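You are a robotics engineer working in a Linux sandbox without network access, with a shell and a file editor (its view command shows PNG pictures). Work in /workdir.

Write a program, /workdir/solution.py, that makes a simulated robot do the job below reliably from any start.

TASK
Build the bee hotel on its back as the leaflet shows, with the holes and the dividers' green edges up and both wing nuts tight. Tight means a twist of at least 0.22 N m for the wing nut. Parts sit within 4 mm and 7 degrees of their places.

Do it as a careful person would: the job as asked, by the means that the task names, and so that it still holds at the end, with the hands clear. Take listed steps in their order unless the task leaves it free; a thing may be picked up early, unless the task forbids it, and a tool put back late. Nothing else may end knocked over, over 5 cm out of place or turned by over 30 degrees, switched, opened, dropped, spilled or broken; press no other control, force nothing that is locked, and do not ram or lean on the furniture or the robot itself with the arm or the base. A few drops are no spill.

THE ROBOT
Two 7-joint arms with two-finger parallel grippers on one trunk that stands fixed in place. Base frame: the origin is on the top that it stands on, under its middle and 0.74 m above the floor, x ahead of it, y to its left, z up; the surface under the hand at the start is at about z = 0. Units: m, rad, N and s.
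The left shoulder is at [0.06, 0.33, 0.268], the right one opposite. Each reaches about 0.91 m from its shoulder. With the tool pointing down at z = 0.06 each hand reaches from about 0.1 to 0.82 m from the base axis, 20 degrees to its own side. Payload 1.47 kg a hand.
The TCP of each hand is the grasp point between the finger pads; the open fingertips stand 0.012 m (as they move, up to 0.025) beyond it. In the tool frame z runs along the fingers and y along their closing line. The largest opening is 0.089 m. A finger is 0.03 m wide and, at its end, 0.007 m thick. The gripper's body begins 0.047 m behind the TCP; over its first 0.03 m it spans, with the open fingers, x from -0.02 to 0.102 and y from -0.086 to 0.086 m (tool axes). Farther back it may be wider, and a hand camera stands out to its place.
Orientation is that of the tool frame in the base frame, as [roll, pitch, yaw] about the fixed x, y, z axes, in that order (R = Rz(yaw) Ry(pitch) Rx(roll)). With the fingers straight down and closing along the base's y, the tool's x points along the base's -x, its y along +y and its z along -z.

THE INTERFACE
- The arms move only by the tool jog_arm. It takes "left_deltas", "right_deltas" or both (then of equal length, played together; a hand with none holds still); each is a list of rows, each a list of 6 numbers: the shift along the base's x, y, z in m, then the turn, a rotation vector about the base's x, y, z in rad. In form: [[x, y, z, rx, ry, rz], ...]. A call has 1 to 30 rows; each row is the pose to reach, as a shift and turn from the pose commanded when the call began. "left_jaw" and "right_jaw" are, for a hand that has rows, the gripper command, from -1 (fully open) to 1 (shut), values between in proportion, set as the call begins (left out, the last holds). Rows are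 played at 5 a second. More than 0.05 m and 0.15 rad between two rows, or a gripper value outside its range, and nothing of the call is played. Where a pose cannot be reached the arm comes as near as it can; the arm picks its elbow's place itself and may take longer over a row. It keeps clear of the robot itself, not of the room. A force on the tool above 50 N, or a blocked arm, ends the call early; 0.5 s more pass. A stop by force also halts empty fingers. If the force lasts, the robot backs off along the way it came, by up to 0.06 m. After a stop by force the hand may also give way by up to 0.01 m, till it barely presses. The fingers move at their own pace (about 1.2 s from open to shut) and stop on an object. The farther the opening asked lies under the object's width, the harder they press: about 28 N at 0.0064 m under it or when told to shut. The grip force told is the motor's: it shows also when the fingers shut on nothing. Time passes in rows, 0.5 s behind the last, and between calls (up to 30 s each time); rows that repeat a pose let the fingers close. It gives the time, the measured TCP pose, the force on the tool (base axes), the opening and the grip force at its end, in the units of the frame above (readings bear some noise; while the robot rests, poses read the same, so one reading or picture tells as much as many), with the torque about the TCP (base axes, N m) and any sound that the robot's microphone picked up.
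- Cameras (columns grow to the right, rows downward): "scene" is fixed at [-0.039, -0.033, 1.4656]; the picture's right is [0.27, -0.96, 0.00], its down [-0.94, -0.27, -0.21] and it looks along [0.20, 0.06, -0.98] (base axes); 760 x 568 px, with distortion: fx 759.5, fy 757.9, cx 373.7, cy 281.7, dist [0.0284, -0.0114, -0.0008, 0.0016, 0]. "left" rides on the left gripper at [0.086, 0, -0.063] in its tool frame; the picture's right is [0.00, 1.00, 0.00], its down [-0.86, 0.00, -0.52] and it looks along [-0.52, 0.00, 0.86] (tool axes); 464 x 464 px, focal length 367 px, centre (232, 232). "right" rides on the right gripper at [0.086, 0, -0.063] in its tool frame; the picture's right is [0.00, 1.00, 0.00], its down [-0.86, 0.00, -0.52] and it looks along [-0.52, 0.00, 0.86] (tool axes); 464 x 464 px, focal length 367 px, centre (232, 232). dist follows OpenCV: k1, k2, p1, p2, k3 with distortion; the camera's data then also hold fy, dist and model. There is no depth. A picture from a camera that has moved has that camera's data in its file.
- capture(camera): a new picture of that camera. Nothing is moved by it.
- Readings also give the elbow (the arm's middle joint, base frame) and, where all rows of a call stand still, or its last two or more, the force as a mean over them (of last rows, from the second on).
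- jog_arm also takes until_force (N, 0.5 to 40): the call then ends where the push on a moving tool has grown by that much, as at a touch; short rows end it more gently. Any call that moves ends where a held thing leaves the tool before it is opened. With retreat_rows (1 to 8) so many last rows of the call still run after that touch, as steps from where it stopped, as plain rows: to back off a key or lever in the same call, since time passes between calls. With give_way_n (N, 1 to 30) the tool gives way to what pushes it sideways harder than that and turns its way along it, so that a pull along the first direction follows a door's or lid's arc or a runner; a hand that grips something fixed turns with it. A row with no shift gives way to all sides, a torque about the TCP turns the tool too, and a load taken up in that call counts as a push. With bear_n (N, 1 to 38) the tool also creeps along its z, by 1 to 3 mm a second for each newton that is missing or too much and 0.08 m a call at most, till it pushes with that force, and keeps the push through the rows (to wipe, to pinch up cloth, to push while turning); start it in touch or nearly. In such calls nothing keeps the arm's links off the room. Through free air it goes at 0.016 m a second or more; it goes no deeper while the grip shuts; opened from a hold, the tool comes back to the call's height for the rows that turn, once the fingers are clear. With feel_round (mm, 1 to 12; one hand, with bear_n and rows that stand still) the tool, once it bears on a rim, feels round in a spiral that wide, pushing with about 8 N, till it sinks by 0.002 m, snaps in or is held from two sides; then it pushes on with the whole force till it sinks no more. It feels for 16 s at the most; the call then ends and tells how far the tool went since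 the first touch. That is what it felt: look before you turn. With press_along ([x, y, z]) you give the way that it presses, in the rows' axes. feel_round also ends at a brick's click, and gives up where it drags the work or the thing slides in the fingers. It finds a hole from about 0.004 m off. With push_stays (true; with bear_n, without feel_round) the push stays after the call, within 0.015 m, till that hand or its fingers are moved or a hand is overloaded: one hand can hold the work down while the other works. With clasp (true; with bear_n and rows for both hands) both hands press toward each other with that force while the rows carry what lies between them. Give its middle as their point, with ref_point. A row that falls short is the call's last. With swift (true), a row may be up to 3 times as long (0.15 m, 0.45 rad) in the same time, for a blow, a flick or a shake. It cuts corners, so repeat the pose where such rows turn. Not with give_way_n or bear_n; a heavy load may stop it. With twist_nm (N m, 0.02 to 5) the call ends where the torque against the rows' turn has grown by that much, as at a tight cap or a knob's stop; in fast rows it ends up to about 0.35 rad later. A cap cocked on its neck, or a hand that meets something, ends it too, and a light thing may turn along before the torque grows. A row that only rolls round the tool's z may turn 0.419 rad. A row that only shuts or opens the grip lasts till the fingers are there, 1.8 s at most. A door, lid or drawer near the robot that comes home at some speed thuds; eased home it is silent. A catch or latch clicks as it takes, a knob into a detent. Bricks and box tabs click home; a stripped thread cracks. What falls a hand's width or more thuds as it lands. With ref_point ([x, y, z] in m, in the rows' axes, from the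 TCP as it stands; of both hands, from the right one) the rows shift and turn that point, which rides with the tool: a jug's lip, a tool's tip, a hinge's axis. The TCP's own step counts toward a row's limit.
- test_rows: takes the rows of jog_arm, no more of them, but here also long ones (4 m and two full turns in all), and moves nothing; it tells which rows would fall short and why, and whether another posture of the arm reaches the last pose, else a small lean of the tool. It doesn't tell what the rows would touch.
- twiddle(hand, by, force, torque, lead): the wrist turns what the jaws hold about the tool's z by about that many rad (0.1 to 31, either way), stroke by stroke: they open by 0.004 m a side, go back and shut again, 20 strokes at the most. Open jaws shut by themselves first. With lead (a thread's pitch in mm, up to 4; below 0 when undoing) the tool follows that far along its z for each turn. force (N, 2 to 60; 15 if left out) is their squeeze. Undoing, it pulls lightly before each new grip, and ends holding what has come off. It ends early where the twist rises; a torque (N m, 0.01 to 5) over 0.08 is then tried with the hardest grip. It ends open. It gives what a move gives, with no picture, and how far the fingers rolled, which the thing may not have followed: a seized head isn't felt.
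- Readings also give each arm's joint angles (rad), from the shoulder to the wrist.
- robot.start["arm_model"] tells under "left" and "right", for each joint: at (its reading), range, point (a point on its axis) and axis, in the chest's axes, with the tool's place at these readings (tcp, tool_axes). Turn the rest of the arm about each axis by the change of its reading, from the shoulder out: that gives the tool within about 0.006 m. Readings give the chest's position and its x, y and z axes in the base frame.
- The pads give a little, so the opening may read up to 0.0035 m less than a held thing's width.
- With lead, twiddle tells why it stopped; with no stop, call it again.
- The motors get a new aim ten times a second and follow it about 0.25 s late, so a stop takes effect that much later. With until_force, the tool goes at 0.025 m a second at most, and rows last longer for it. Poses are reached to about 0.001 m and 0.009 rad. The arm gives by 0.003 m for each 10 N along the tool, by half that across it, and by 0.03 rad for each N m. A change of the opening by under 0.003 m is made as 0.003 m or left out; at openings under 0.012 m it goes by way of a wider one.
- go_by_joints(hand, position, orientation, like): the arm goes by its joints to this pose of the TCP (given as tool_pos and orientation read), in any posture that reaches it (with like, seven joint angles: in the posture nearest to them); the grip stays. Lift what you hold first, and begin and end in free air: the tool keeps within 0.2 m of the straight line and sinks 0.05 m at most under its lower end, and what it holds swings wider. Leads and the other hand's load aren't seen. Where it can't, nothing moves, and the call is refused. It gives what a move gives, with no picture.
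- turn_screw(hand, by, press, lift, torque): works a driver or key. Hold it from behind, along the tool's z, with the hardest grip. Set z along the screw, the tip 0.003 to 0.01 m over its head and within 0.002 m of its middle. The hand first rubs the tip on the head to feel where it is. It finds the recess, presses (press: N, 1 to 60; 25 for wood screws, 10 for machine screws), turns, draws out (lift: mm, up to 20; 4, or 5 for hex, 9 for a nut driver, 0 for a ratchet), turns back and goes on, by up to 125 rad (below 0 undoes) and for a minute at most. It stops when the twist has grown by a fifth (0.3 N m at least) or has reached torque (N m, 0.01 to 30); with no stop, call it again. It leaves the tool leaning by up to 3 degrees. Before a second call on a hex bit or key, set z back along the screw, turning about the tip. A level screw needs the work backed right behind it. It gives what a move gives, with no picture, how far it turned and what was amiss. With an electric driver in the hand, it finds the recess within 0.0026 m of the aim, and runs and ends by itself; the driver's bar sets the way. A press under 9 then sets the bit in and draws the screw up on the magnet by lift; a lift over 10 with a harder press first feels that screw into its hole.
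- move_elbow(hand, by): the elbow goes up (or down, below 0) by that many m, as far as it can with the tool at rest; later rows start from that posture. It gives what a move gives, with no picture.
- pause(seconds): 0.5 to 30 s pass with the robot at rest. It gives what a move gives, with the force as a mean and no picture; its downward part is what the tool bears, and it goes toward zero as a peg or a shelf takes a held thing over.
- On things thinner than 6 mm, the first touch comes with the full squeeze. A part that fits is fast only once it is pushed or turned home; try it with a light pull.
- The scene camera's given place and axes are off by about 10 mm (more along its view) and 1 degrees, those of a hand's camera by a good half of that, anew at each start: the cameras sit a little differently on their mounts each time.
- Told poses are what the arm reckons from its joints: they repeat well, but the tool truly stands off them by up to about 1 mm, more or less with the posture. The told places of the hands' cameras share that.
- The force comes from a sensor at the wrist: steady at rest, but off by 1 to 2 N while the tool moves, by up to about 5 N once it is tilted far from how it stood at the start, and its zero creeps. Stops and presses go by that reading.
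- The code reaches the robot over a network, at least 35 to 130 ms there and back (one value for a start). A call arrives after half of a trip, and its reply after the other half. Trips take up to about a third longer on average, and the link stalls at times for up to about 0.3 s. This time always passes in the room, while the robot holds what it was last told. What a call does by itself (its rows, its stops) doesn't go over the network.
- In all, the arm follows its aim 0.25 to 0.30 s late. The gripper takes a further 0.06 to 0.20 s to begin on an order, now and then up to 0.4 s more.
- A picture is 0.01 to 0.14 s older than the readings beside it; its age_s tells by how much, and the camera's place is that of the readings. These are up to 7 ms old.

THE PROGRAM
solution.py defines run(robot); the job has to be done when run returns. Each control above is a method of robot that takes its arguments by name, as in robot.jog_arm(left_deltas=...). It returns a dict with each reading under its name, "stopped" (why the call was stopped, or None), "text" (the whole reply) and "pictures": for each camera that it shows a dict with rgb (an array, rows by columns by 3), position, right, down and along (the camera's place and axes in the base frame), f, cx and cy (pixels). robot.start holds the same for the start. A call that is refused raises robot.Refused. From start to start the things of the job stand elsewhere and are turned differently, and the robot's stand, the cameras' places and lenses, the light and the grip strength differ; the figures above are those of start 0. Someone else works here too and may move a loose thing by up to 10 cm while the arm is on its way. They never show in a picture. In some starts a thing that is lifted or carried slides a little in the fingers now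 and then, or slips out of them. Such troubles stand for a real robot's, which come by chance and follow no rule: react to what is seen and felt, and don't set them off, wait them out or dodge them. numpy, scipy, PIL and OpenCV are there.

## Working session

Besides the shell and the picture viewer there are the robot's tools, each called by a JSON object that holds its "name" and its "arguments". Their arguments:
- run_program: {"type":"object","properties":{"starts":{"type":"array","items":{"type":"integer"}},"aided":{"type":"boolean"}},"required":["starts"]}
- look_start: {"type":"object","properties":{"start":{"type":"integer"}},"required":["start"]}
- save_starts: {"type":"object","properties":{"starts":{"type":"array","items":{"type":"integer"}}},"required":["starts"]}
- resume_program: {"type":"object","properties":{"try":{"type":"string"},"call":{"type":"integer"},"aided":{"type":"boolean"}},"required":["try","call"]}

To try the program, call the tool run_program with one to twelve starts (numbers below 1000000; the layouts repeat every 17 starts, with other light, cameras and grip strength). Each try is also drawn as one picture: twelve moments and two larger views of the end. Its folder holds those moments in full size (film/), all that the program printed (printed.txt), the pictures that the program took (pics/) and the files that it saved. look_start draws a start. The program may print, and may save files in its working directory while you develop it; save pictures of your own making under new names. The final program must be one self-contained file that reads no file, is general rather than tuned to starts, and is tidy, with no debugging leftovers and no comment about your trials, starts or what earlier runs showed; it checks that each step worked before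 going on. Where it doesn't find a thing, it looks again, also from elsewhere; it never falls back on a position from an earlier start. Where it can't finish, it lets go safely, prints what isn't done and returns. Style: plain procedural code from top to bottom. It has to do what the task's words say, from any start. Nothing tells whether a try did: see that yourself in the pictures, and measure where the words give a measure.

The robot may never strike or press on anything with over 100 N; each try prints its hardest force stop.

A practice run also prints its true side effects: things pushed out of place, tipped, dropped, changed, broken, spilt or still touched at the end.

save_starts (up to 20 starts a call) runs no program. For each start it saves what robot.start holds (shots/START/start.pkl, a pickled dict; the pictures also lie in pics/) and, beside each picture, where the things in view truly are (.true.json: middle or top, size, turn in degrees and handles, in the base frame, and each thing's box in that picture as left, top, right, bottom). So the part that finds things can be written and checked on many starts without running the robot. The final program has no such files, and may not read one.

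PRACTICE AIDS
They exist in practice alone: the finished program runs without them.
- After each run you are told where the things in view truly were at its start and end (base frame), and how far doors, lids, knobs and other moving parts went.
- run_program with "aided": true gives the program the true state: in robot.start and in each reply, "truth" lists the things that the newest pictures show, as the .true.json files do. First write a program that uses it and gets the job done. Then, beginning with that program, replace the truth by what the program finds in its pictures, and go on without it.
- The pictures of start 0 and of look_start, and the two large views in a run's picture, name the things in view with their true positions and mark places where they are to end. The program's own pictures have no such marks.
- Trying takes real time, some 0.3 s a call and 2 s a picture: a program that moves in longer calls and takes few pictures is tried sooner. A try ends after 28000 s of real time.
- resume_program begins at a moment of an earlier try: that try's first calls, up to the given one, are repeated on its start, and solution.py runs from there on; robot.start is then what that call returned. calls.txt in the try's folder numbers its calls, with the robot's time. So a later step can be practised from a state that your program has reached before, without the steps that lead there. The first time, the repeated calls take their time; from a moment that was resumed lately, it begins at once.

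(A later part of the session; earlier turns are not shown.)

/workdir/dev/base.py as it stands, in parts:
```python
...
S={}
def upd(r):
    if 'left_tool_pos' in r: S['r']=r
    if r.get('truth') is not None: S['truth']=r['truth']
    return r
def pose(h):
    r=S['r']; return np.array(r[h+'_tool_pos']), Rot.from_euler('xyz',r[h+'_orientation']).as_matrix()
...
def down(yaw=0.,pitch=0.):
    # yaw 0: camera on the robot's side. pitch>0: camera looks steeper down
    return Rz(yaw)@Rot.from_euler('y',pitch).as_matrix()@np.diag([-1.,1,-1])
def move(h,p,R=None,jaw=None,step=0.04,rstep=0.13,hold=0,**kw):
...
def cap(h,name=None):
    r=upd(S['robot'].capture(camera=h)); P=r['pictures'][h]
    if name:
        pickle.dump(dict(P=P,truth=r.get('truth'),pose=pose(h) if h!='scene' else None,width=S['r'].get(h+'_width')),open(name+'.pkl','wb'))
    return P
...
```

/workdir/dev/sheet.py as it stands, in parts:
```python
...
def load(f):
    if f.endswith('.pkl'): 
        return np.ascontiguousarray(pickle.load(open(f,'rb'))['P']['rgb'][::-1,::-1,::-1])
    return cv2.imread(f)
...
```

View /workdir/tmp/a.png

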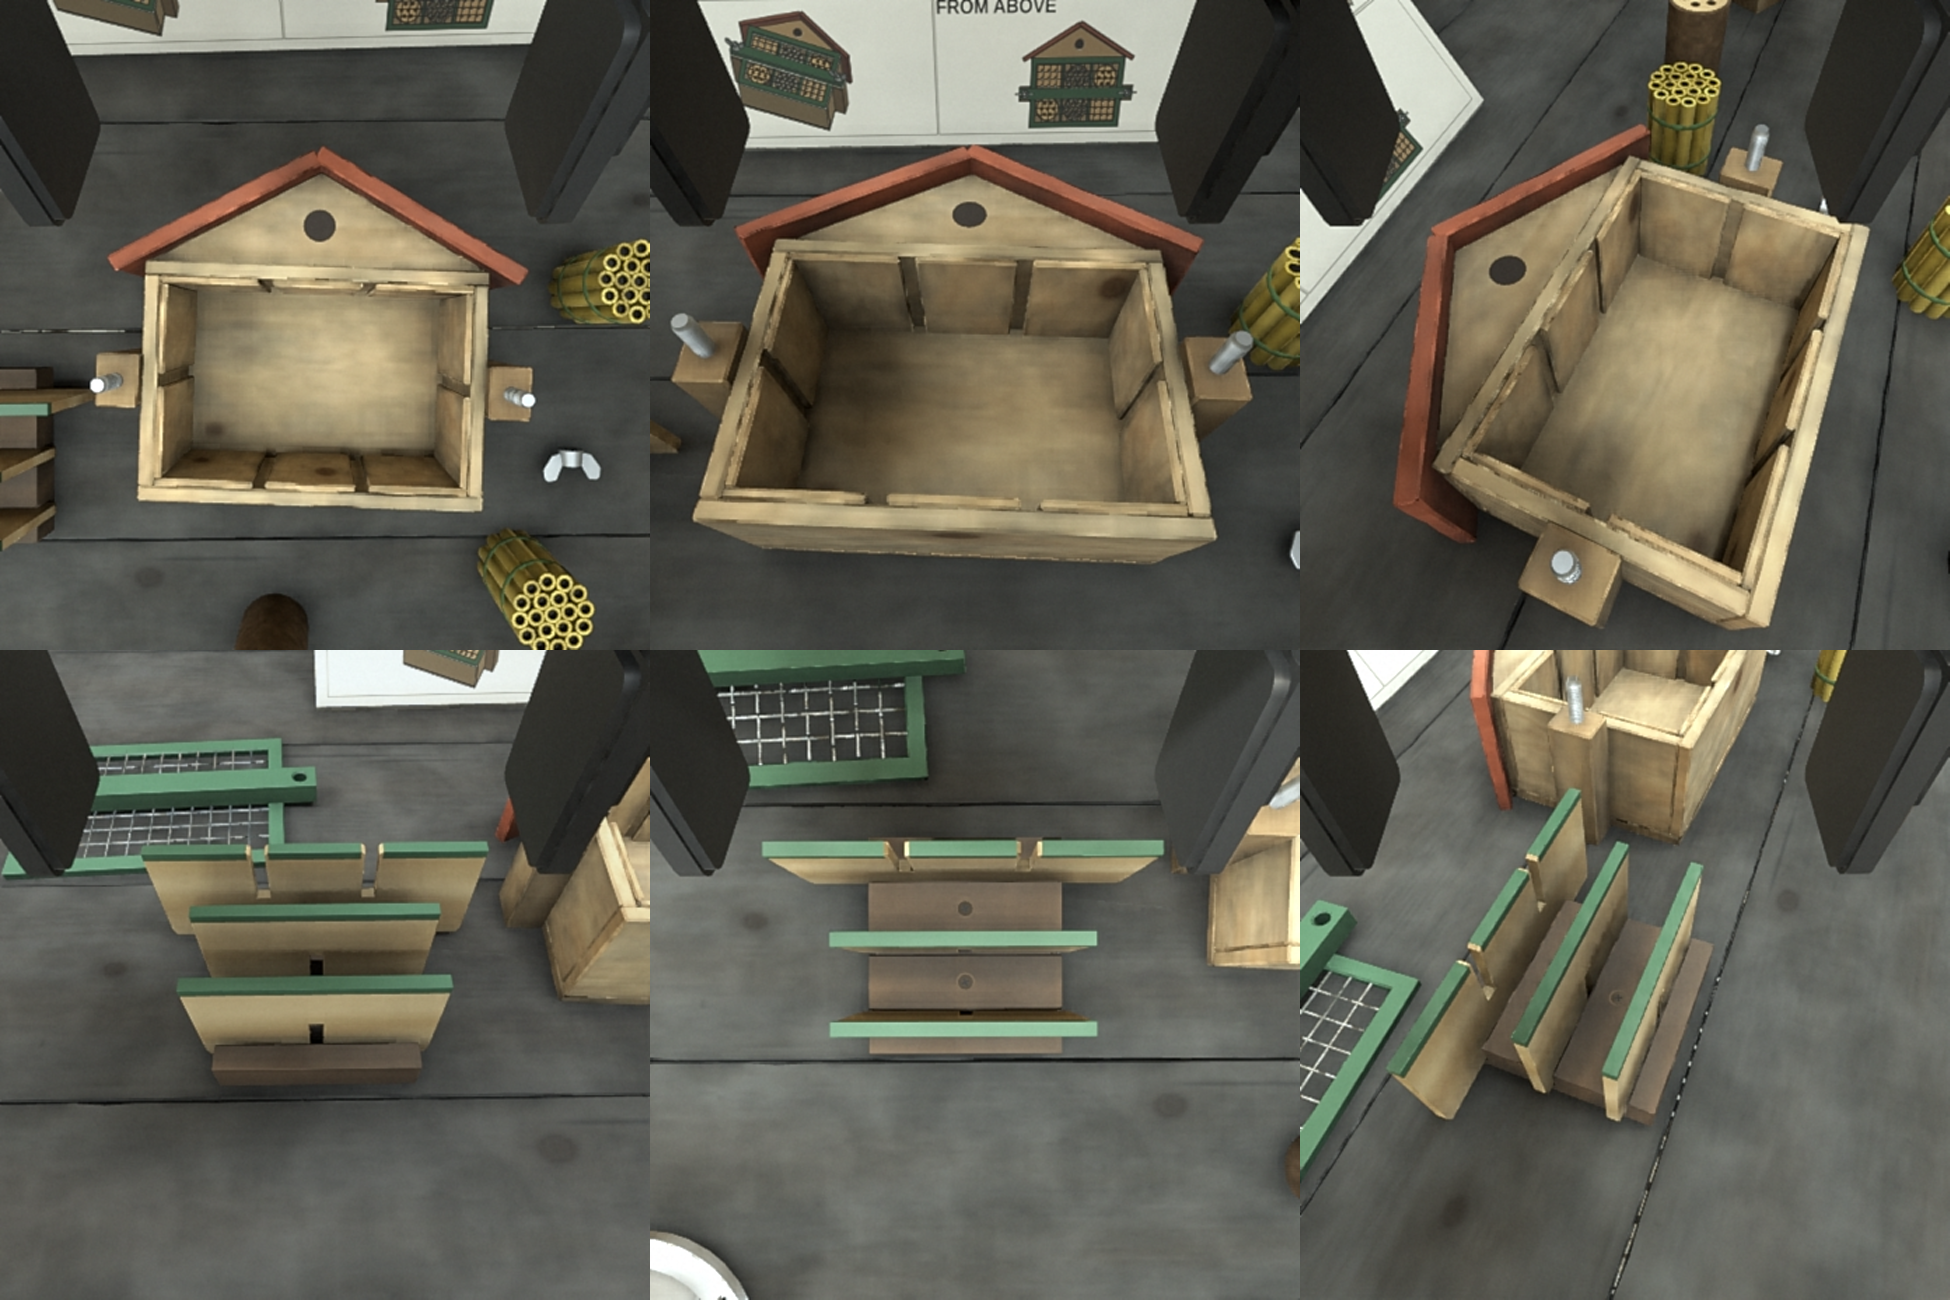

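View /workdir/tmp/b.png

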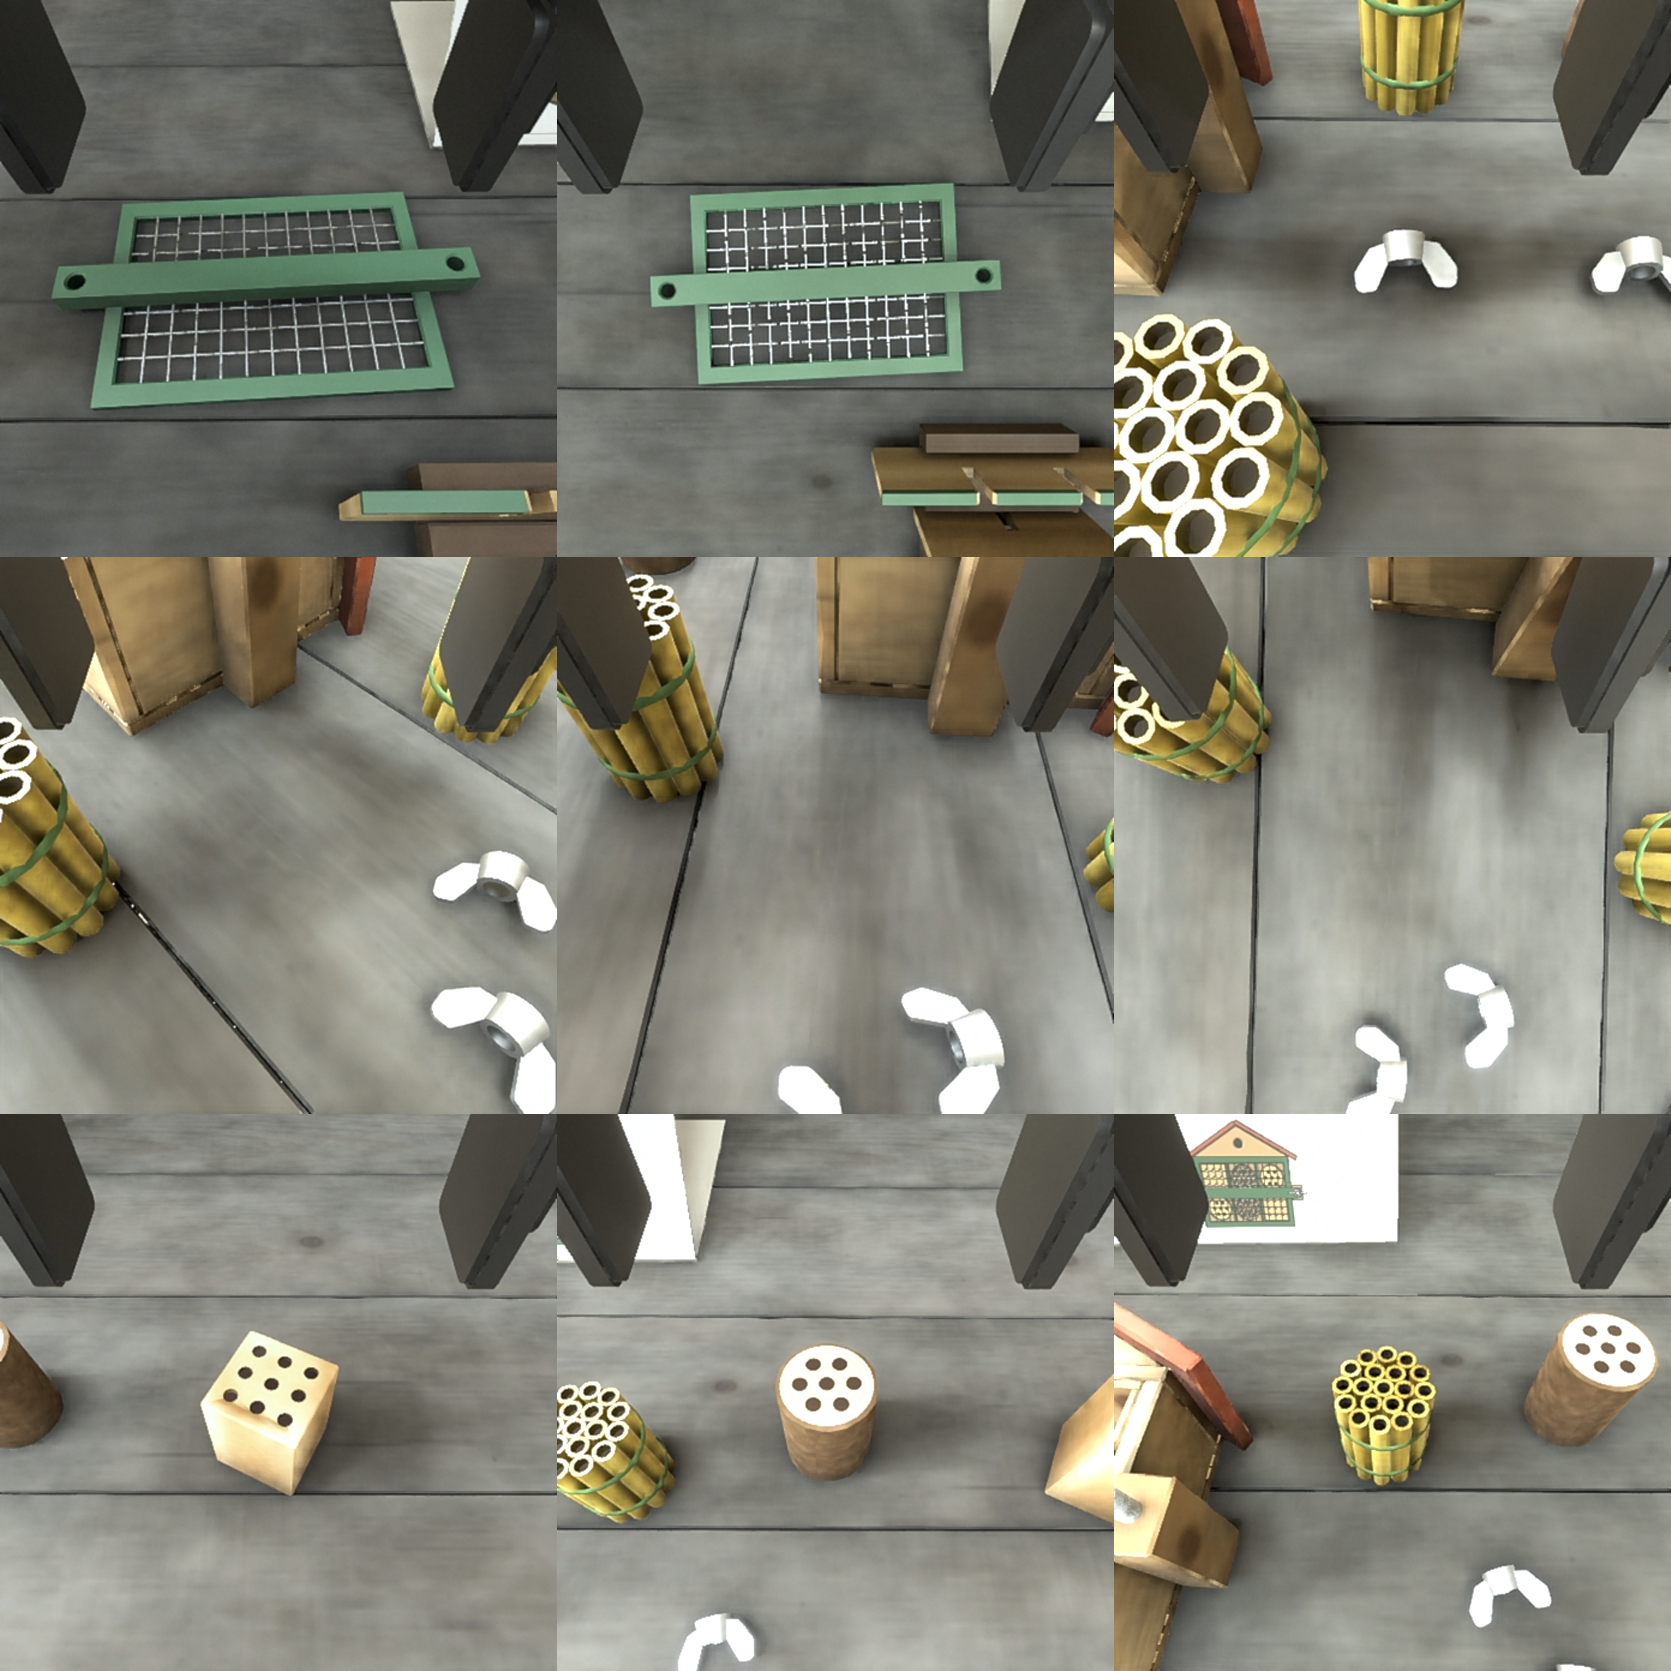

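```bash
cd /workdir; cat > dev/sfm.py <<'E'
import pickle,glob,numpy as np,cv2,sys
from scipy.spatial.transform import Rotation as Rot
from scipy.optimize import least_squares
def cam(P,c):
    R=np.array([P['right'],P['down'],P['along']]).T
    U,_,V=np.linalg.svd(R);R=U@V
    return np.array(P['position'])+R@c[:3], R@Rot.from_rotvec(c[3:6]).as_matrix()
def rays(P,c,uv):
    o,R=cam(P,c); d=np.c_[(uv[:,0]-P['cx']+OFF)/P['f'],(uv[:,1]-P['cy']+OFF)/P['f'],np.ones(len(uv))]@R.T
    return o,d/np.linalg.norm(d,axis=1)[:,None]
OFF=0.5
def calib(Ps):
    sift=cv2.SIFT_create(contrastThreshold=0.01)
    F=[]
    for P in Ps:
        g=cv2.cvtColor(P['rgb'],cv2.COLOR_RGB2GRAY); m=np.full(g.shape,255,np.uint8); m[295:,:110]=0;m[295:,355:]=0
        k,d=sift.detectAndCompute(g,m); F.append((np.array([x.pt for x in k])-0.25,d))
    M=[]
    for i in range(len(Ps)):
        for j in range(i):
            ms=[a for a,b in cv2.BFMatcher().knnMatch(F[i][1],F[j][1],k=2) if a.distance<0.7*b.distance]
            if len(ms)<4: continue
            M.append((i,j,F[i][0][[m.queryIdx for m in ms]],F[j][0][[m.trainIdx for m in ms]]))
    def res(c):
        out=[]
        for i,j,a,b in M:
            o1,d1=rays(Ps[i],c,a);o2,d2=rays(Ps[j],c,b); n=np.cross(d1,d2); n/=np.linalg.norm(n,axis=1)[:,None]
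            out.append(n@(o2-o1)*1000)
        return np.concatenate(out+[c[:3]/0.01,c[3:]/0.02])
    c=np.zeros(6)
    for s in (3,1,0.4):
        c=least_squares(res,c,loss='cauchy',f_scale=s,x_scale=0.01).x
        r=res(c);print(len(r),np.mean(abs(r)<1),np.median(abs(r)),np.round(c*1000,2))
    return c
if __name__=='__main__':
    Ps=[pickle.load(open(f,'rb'))['P'] for f in sys.argv[1:]]
    calib(Ps)
E
cd runs/003_start2; python3 ../../dev/sfm.py leaf*.pkl case*.pkl div*.pkl g?.pkl; python3 - <<'E'
import pickle
d=pickle.load(open('../../shots/2/start.pkl','rb')); print(d['right_joint angles'],d['left_joint angles'])
for s in range(17):
    d=pickle.load(open(f'../../shots/{s}/start.pkl','rb')); print(s,d['left_joint angles'],d['right_joint angles'],[ (p['f'],p.get('dist'),p['rgb'].shape) for k,p in d['pictures'].items() if k!='scene'])
E
```

```text
3472 0.47868663594470046 2.22328269654313 [-3.04  3.85  0.73  2.02 -3.03  4.28]
3472 0.4778225806451613 2.257058834124037 [-3.77  3.7   1.12  2.33 -2.44  4.66]
3472 0.47753456221198154 2.263798286042619 [-3.96  3.75  1.14  2.42 -2.34  4.76]
[-1.023, -0.257, 0.757, 2.037, 0.182, 1.297, 2.81] [0.459, 0.127, 0.232, 1.663, -0.03, 1.354, -2.447]
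0 [0.731, -0.302, 0.087, 1.927, 0.026, 1.511, -2.325] [1.094, -0.684, -0.62, 2.192, -0.375, 1.538, -2.539] [(366.8, None, (464, 464, 3)), (366.8, None, (464, 464, 3))]
1 [1.066, -0.419, -0.408, 2.189, -0.166, 1.344, -2.412] [1.382, -0.583, -0.833, 2.196, -0.428, 1.382, -2.416] [(366.8, None, (464, 464, 3)), (366.8, None, (464, 464, 3))]
2 [0.459, 0.127, 0.232, 1.663, -0.03, 1.354, -2.447] [-1.023, -0.257, 0.757, 2.037, 0.182, 1.297, 2.81] [(366.8, None, (464, 464, 3)), (366.8, None, (464, 464, 3))]
3 [0.531, -0.431, -0.197, 2.155, -0.084, 1.41, -2.777] [0.726, -0.243, -0.059, 2.04, -0.014, 1.344, -2.471] [(366.8, None, (464, 464, 3)), (366.8, None, (464, 464, 3))]
4 [1.225, -0.557, -0.73, 2.22, -0.367, 1.372, -2.491] [1.068, -0.457, -0.398, 2.056, -0.173, 1.515, -2.423] [(366.8, None, (464, 464, 3)), (366.8, None, (464, 464, 3))]
5 [0.895, -0.534, -0.295, 2.142, -0.147, 1.513, -2.494] [0.993, -0.37, -0.328, 2.073, -0.119, 1.422, -2.438] [(366.8, None, (464, 464, 3)), (366.8, None, (464, 464, 3))]
6 [0.757, -0.356, -0.14, 2.124, -0.049, 1.37, -2.506] [1.07, -0.546, -0.417, 2.164, -0.213, 1.487, -2.416] [(366.8, None, (464, 464, 3)), (366.8, None, (464, 464, 3))]
7 [0.684, -0.291, -0.258, 2.136, -0.077, 1.29, -2.686] [1.049, -0.478, -0.384, 2.046, -0.175, 1.543, -2.433] [(366.8, None, (464, 464, 3)), (366.8, None, (464, 464, 3))]
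8 [1.086, -0.635, -0.86, 2.197, -0.473, 1.41, -2.726] [0.44, 0.265, 0.271, 1.466, -0.072, 1.419, -2.429] [(366.8, None, (464, 464, 3)), (366.8, None, (464, 464, 3))]
9 [0.668, -0.286, -0.035, 1.957, -0.01, 1.47, -2.506] [1.375, -0.62, -0.819, 2.194, -0.443, 1.417, -2.41] [(366.8, None, (464, 464, 3)), (366.8, None, (464, 464, 3))]
10 [1.065, -0.497, -0.396, 2.049, -0.187, 1.559, -2.428] [1.108, -0.419, -0.435, 2.162, -0.175, 1.365, -2.402] [(366.8, None, (464, 464, 3)), (366.8, None, (464, 464, 3))]
11 [1.009, -0.621, -0.386, 2.196, -0.22, 1.532, -2.443] [0.899, -0.305, -0.243, 2.157, -0.077, 1.283, -2.452] [(366.8, None, (464, 464, 3)), (366.8, None, (464, 464, 3))]
12 [1.26, -0.445, -0.745, 2.166, -0.307, 1.325, -2.499] [1.021, -0.501, -0.389, 2.217, -0.185, 1.398, -2.433] [(366.8, None, (464, 464, 3)), (366.8, None, (464, 464, 3))]
13 [1.077, -0.581, -0.424, 2.162, -0.227, 1.52, -2.414] [1.07, -0.572, -0.431, 2.225, -0.229, 1.449, -2.41] [(366.8, None, (464, 464, 3)), (366.8, None, (464, 464, 3))]
14 [0.775, 0.098, 0.101, 1.724, -0.01, 1.319, -2.264] [-1.028, -0.571, 0.6, 2.281, 0.318, 1.358, 2.569] [(366.8, None, (464, 464, 3)), (366.8, None, (464, 464, 3))]
15 [0.679, -0.311, -0.265, 2.154, -0.084, 1.29, -2.691] [1.414, -0.552, -0.833, 2.124, -0.403, 1.421, -2.417] [(366.8, None, (464, 464, 3)), (366.8, None, (464, 464, 3))]
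16 [0.74, -0.265, 0.099, 1.892, 0.026, 1.515, -2.307] [1.218, -0.935, -0.674, 2.269, -0.529, 1.674, -2.426] [(366.8, None, (464, 464, 3)), (366.8, None, (464, 464, 3))]
```

```bash
cd /workdir; cat > dev/ortho.py <<'E'
import pickle,numpy as np,cv2
from sfm import cam
def proj(P,c,X):
    o,R=cam(P,c); q=(X-o)@R
    return np.stack([P['f']*q[...,0]/q[...,2]+P['cx']-.5,P['f']*q[...,1]/q[...,2]+P['cy']-.5],-1)
def ortho(P,c,O,U,V,ur,vr,s=6,grid=10):
    # plane O+uU+vV, mm ranges
    u=np.arange(ur[0]*s,ur[1]*s)/s; v=np.arange(vr[1]*s,vr[0]*s,-1)/s
    X=np.array(O)+u[None,:,None]*np.array(U)/1000+v[:,None,None]*np.array(V)/1000
    uv=proj(P,c,X).astype(np.float32)
    im=cv2.remap(np.ascontiguousarray(P['rgb'][:,:,::-1]),uv[...,0],uv[...,1],cv2.INTER_CUBIC)
    ov=im.copy()
    for g in range(int(np.ceil(ur[0]/grid))*grid,ur[1],grid):
        x=int((g-ur[0])*s); cv2.line(ov,(x,0),(x,im.shape[0]),(255,255,0),1); cv2.putText(im,str(g),(x+1,12),0,0.4,(0,255,255),1);cv2.putText(ov,str(g),(x+1,12),0,0.4,(0,255,255),1)
    for g in range(int(np.ceil(vr[0]/grid))*grid,vr[1],grid):
        y=int((vr[1]-g)*s); cv2.line(ov,(0,y),(im.shape[1],y),(255,255,0),1); cv2.putText(im,str(g),(1,y-1),0,0.4,(0,255,255),1);cv2.putText(ov,str(g),(1,y-1),0,0.4,(0,255,255),1)
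    return cv2.addWeighted(im,0.65,ov,0.35,0)
def L(f): return pickle.load(open(f,'rb'))['P']
def tri(obs,c):
    A=np.zeros((3,3));b=np.zeros(3)
    from sfm import rays
    for P,uv in obs:
        o,d=rays(P,c,np.array([uv],float)); M=np.eye(3)-np.outer(d[0],d[0]);A+=M;b+=M@o
    return np.linalg.solve(A,b)
E
cd dev; python3 - <<'E'
from ortho import *
c=np.array([-3.96,3.75,1.14,2.42,-2.34,4.76])/1000
d='../runs/003_start2/'
a=np.radians(-92.3);U=[np.cos(a),np.sin(a),0];V=[-np.sin(a),np.cos(a),0]
O=np.array([0.361,-0.081,0.075])-np.array(V)*0.031
ims=[ortho(L(d+f'case{i}.pkl'),c,O,U,V,(-130,130),(-75,135),s=3.6) for i in (0,1,2)]
ims.append(ortho(L(d+'case0.pkl'),c,O+[0,0,.03],U,V,(-130,130),(-75,135),s=3.6))
cv2.imwrite('../tmp/a.png',np.vstack([np.hstack(ims[:2]),np.hstack(ims[2:])]))
E
```

```text
(no output)
```

View /workdir/tmp/a.png

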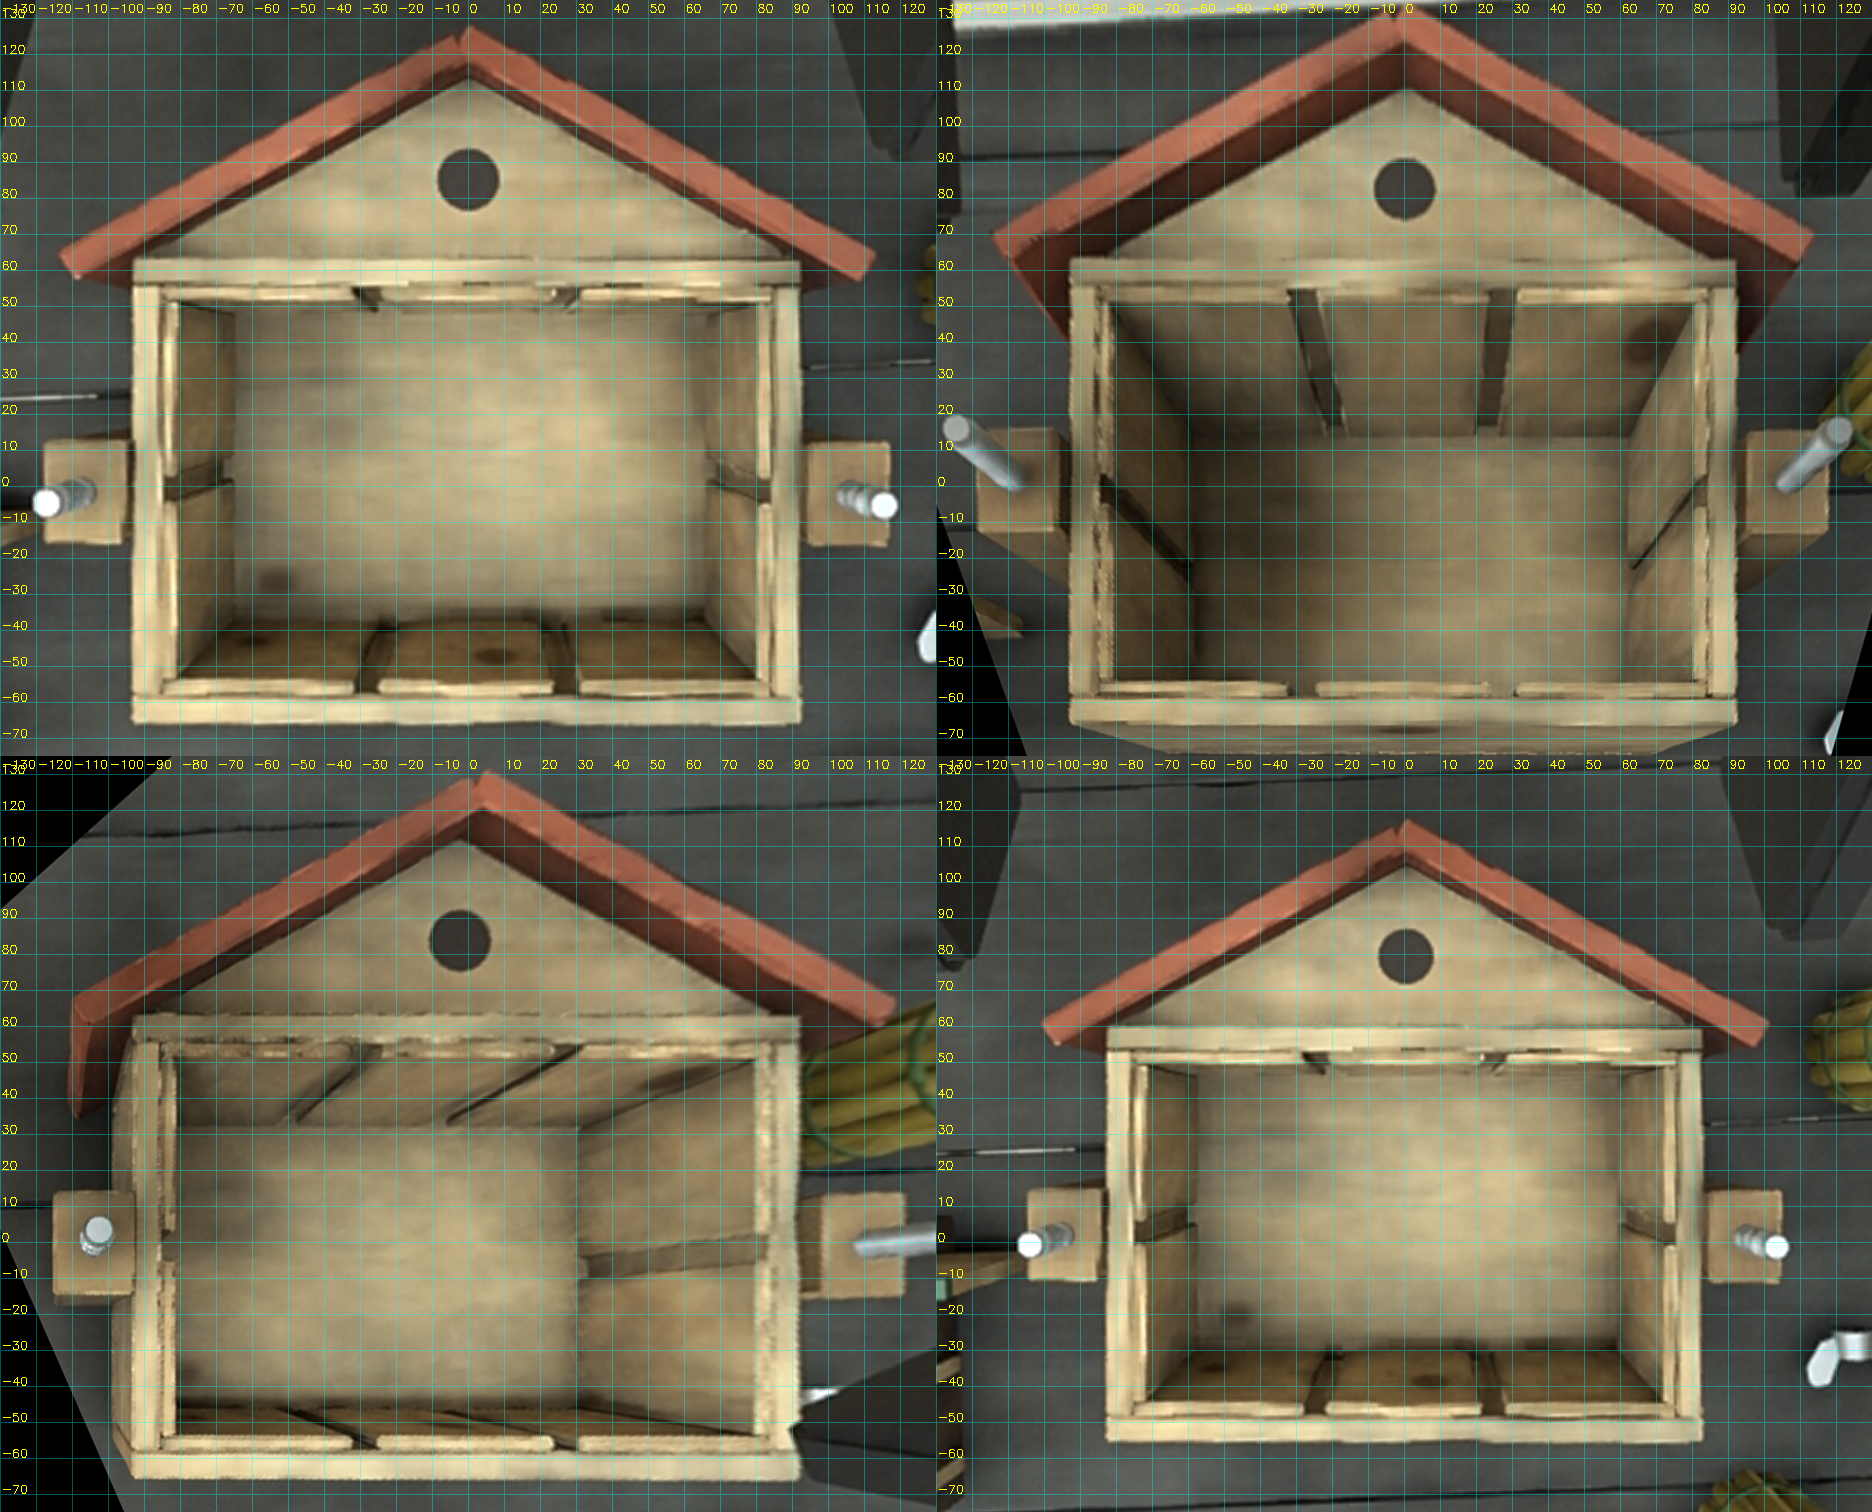

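```bash
cd /workdir; cat dev/base.py > solution.py; cat >> solution.py <<'E'
import time
def test(h,pts):
    p0,R0=pose(h)
    rows=[list(map(float,np.r_[np.array(p)-p0,w])) for p,w in pts]
    t=time.time()
    try:
        r=S['robot'].test_rows(**{h+'_deltas':rows}); print(pts[-1],{k:v for k,v in r.items() if k not in('truth',)},round(time.time()-t,2))
    except S['robot'].Refused as e: print('refused',e)
def run(robot):
    S['robot']=robot; upd(robot.start)
    move('left',[0.3,0.5,0.3],down(-0.5))
    print(S['r']['left_joint angles'])
    move('right',[0.3,-0.4,0.25],down(0.6))
    print(S['r']['right_joint angles'])
    for yaw in [-5,-4,-3,-2,-1,0,1,2,3]:
        test('right',[([0.3,-0.4,0.25],[0,0,yaw/2]),([0.3,-0.4,0.25],[0,0,yaw]),([0.14,-0.427,0.2],[0,0,yaw]),([0.14,-0.427,0.065],[0,0,yaw])])
    for yaw in [-3,-1.5,0,1.5,3]:
        test('right',[([0.3,-0.4,0.25],[0,0,yaw]),([0.098,-0.052,0.2],[0,0,yaw]),([0.098,-0.052,0.065],[0,0,yaw])])
    for yaw in [-3,-1.5,0,1.5,3]:
        test('left',[([0.3,0.3,0.25],[0,0,yaw]),([0.076,0.191,0.2],[0,0,yaw]),([0.076,0.191,0.025],[0,0,yaw])])
    for k in range(10):
        r=move('right',[0.35,-0.1,0.2],down(0.6-k*0.6))
        print(r['right_joint angles'],r['right_elbow'],r["right joints allow a turn about the tool's z of"] if "right joints allow a turn about the tool's z of" in r else None)
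    for w in [0.5,0,-0.5,0.8,1]:
        r=move('right',[0.35,-0.1,0.2],None,jaw=w); cap('right',f'jaw{w}'); print(r['text'][-200:] if w==1 else '')
    try:
        r=upd(robot.go_by_joints(hand='right',position=[0.35,-0.3,0.3],orientation=[3.1416,0,0.0],like=[0.1,-0.3,0,2.1,0,1.3,0])); print(r['text'])
    except robot.Refused as e: print(e)
E
```

```text
(no output)
```

{"name": "run_program", "arguments": {"starts": [2]}}

```text
start 2: the program ran to its end; ended at 33 s after 42 calls; force stops 0; side effects: none; picture: runs/004_start2/film.png
truly, at the start (base frame, m): hotel case middle [0.361, -0.081, 0.053], turned -92.0 degrees; long divider middle [0.318, 0.15, 0.039], turned -90.0 degrees; short divider middle [0.242, 0.15, 0.039], turned -90.0 degrees; short divider middle [0.28, 0.15, 0.039], turned -90.0 degrees; drilled block middle [0.389, -0.519, 0.033], turned -117.0 degrees; drilled block middle [0.14, -0.427, 0.033], turned -59.0 degrees; drilled log middle [0.157, -0.05, 0.033], turned 64.0 degrees; drilled log middle [0.408, -0.37, 0.033], turned -149.0 degrees; cane bundle middle [0.2, -0.212, 0.033], turned 39.0 degrees; cane bundle middle [0.386, -0.263, 0.033], turned -154.0 degrees; mesh guard middle [0.434, 0.265, 0.01], turned -87.0 degrees; wing nut middle [0.268, -0.251, 0.008], turned -88.0 degrees; wing nut middle [0.268, -0.346, 0.008], turned -96.0 degrees; leaflet middle [0.646, -0.059, 0.133], turned -89.0 degrees
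truly, at the end (base frame, m): hotel case middle [0.361, -0.081, 0.053], turned -92.0 degrees; long divider middle [0.318, 0.15, 0.039], turned -90.0 degrees; short divider middle [0.242, 0.15, 0.039], turned -90.0 degrees; short divider middle [0.28, 0.15, 0.039], turned -90.0 degrees; drilled block middle [0.389, -0.519, 0.033], turned -117.0 degrees; drilled block middle [0.14, -0.427, 0.033], turned -59.0 degrees; drilled log middle [0.157, -0.05, 0.033], turned 64.0 degrees; drilled log middle [0.408, -0.37, 0.033], turned -149.0 degrees; cane bundle middle [0.2, -0.212, 0.033], turned 39.0 degrees; cane bundle middle [0.386, -0.263, 0.033], turned -154.0 degrees; mesh guard middle [0.434, 0.265, 0.01], turned -87.0 degrees; wing nut middle [0.268, -0.251, 0.008], turned -88.0 degrees; wing nut middle [0.268, -0.346, 0.008], turned -96.0 degrees; leaflet middle [0.646, -0.059, 0.133], turned -89.0 degrees
12.5 right to [ 0.35 -0.1   0.2 ] err [-0.3 -0.6  0.6] 1.709 F [-0.1, -0.2, 0.3] w 0.0888 None
[-0.881, -1.216, 1.131, 2.34, 1.018, 1.611, 3.058] [-0.0729, -0.0941, 0.3913] [0.0, -6.283]
13.3 right to [ 0.35 -0.1   0.2 ] err [-0.3 -0.6  0.6] 2.309 F [-0.3, -0.4, 0.3] w 0.0888 None
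[-0.881, -1.216, 1.131, 2.34, 1.018, 1.611, 3.058] [-0.0729, -0.0941, 0.3913] [0.0, -6.283]
14.1 right to [ 0.35 -0.1   0.2 ] err [-0.3 -0.6  0.6] 2.909 F [-0.1, -0.3, 0.2] w 0.0888 None
[-0.881, -1.216, 1.131, 2.34, 1.018, 1.611, 3.058] [-0.0729, -0.0941, 0.3913] [0.0, -6.283]
19.1 right to [ 0.35 -0.1   0.2 ] err [0.1 0.8 0.3] 0.004 F [-0.2, -0.3, 0.4] w 0.0888 None
[-0.534, -0.663, 1.054, 2.391, 0.614, 1.196, 0.616] [-0.0541, -0.2089, 0.5151] [2.618, -4.014]
20.8 right to [ 0.35 -0.1   0.2 ] err [ 0.3 -0.5 -0.1] 0.006 F [-0.2, 0.1, 0.4] w 0.0888 None
[-0.637, -0.785, 1.108, 2.379, 0.721, 1.274, 1.131] [-0.0652, -0.1788, 0.4921] [2.094, -4.712]
22.4 right to [ 0.35 -0.1   0.2 ] err [ 0.  -0.1 -0.4] 0.008 F [-0.1, -0.1, 0.4] w 0.0888 None
[-0.717, -0.92, 1.136, 2.368, 0.822, 1.363, 1.642] [-0.0742, -0.1501, 0.4632] [1.571, -5.236]
24.2 right to [ 0.35 -0.1   0.2 ] err [-0.2 -0.2  0.5] 0.0 F [0.0, -0.2, 0.2] w 0.0221 None

25.8 right to [ 0.35 -0.1   0.2 ] err [ 0.   0.1 -0.5] 0.0 F [0.0, -0.1, 0.2] w 0.0439 None

27.5 right to [ 0.35 -0.1   0.2 ] err [-0.1 -0.3  0.4] 0.0 F [0.1, -0.1, 0.4] w 0.0672 None

29.1 right to [ 0.35 -0.1   0.2 ] err [-0.4  0.8 -0.8] 0.0 F [-0.2, -0.1, 0.4] w 0.0085 None

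30.5 right to [ 0.35 -0.1   0.2 ] err [0.7 0.  0.3] 0.0 F [-0.1, 0.0, 0.3] w 0.0 None
lbow: [-0.0732, -0.1501, 0.4641]
right joints allow a turn about the tool's z of: [1.396, -5.236]
chest position: [0.0, -0.0001, 0.2679]
chest axes: [[1.0, 0.0, 0.0], [0.0, 1.0, 0.0], [0.0, 0.0, 1.0]]
time: 33.1
left_tool_pos: [0.2998, 0.4997, 0.2997]
left_orientation: [-3.142, -0.002, 2.641]
left_contact_force: [-0.2, 0.0, 0.1]
left_moment: [-0.01, -0.04, 0.01]
left_width: 0.0888
left_grasp_force: 0.1
left_joint angles: [1.262, -1.607, -0.688, 2.253, -0.942, 2.244, -3.061]
left_elbow: [0.002, 0.6201, 0.298]
right_tool_pos: [0.3498, -0.2997, 0.3]
right_orientation: [-3.141, 0.003, 0.001]
right_contact_force: [0.0, 0.1, 0.7]
right_moment: [0.0, 0.0, 0.0]
right_width: 0.0
right_grasp_force: 22.4
right_joint angles: [0.084, -0.648, 0.016, 2.402, 0.01, 1.391, 0.093]
right_elbow: [-0.0739, -0.3409, 0.533]
chest position: [0.0, -0.0001, 0.2679]
chest axes: [[1.0, 0.0, 0.0], [0.0, 1.0, 0.0], [0.0, 0.0, 1.0]]
```

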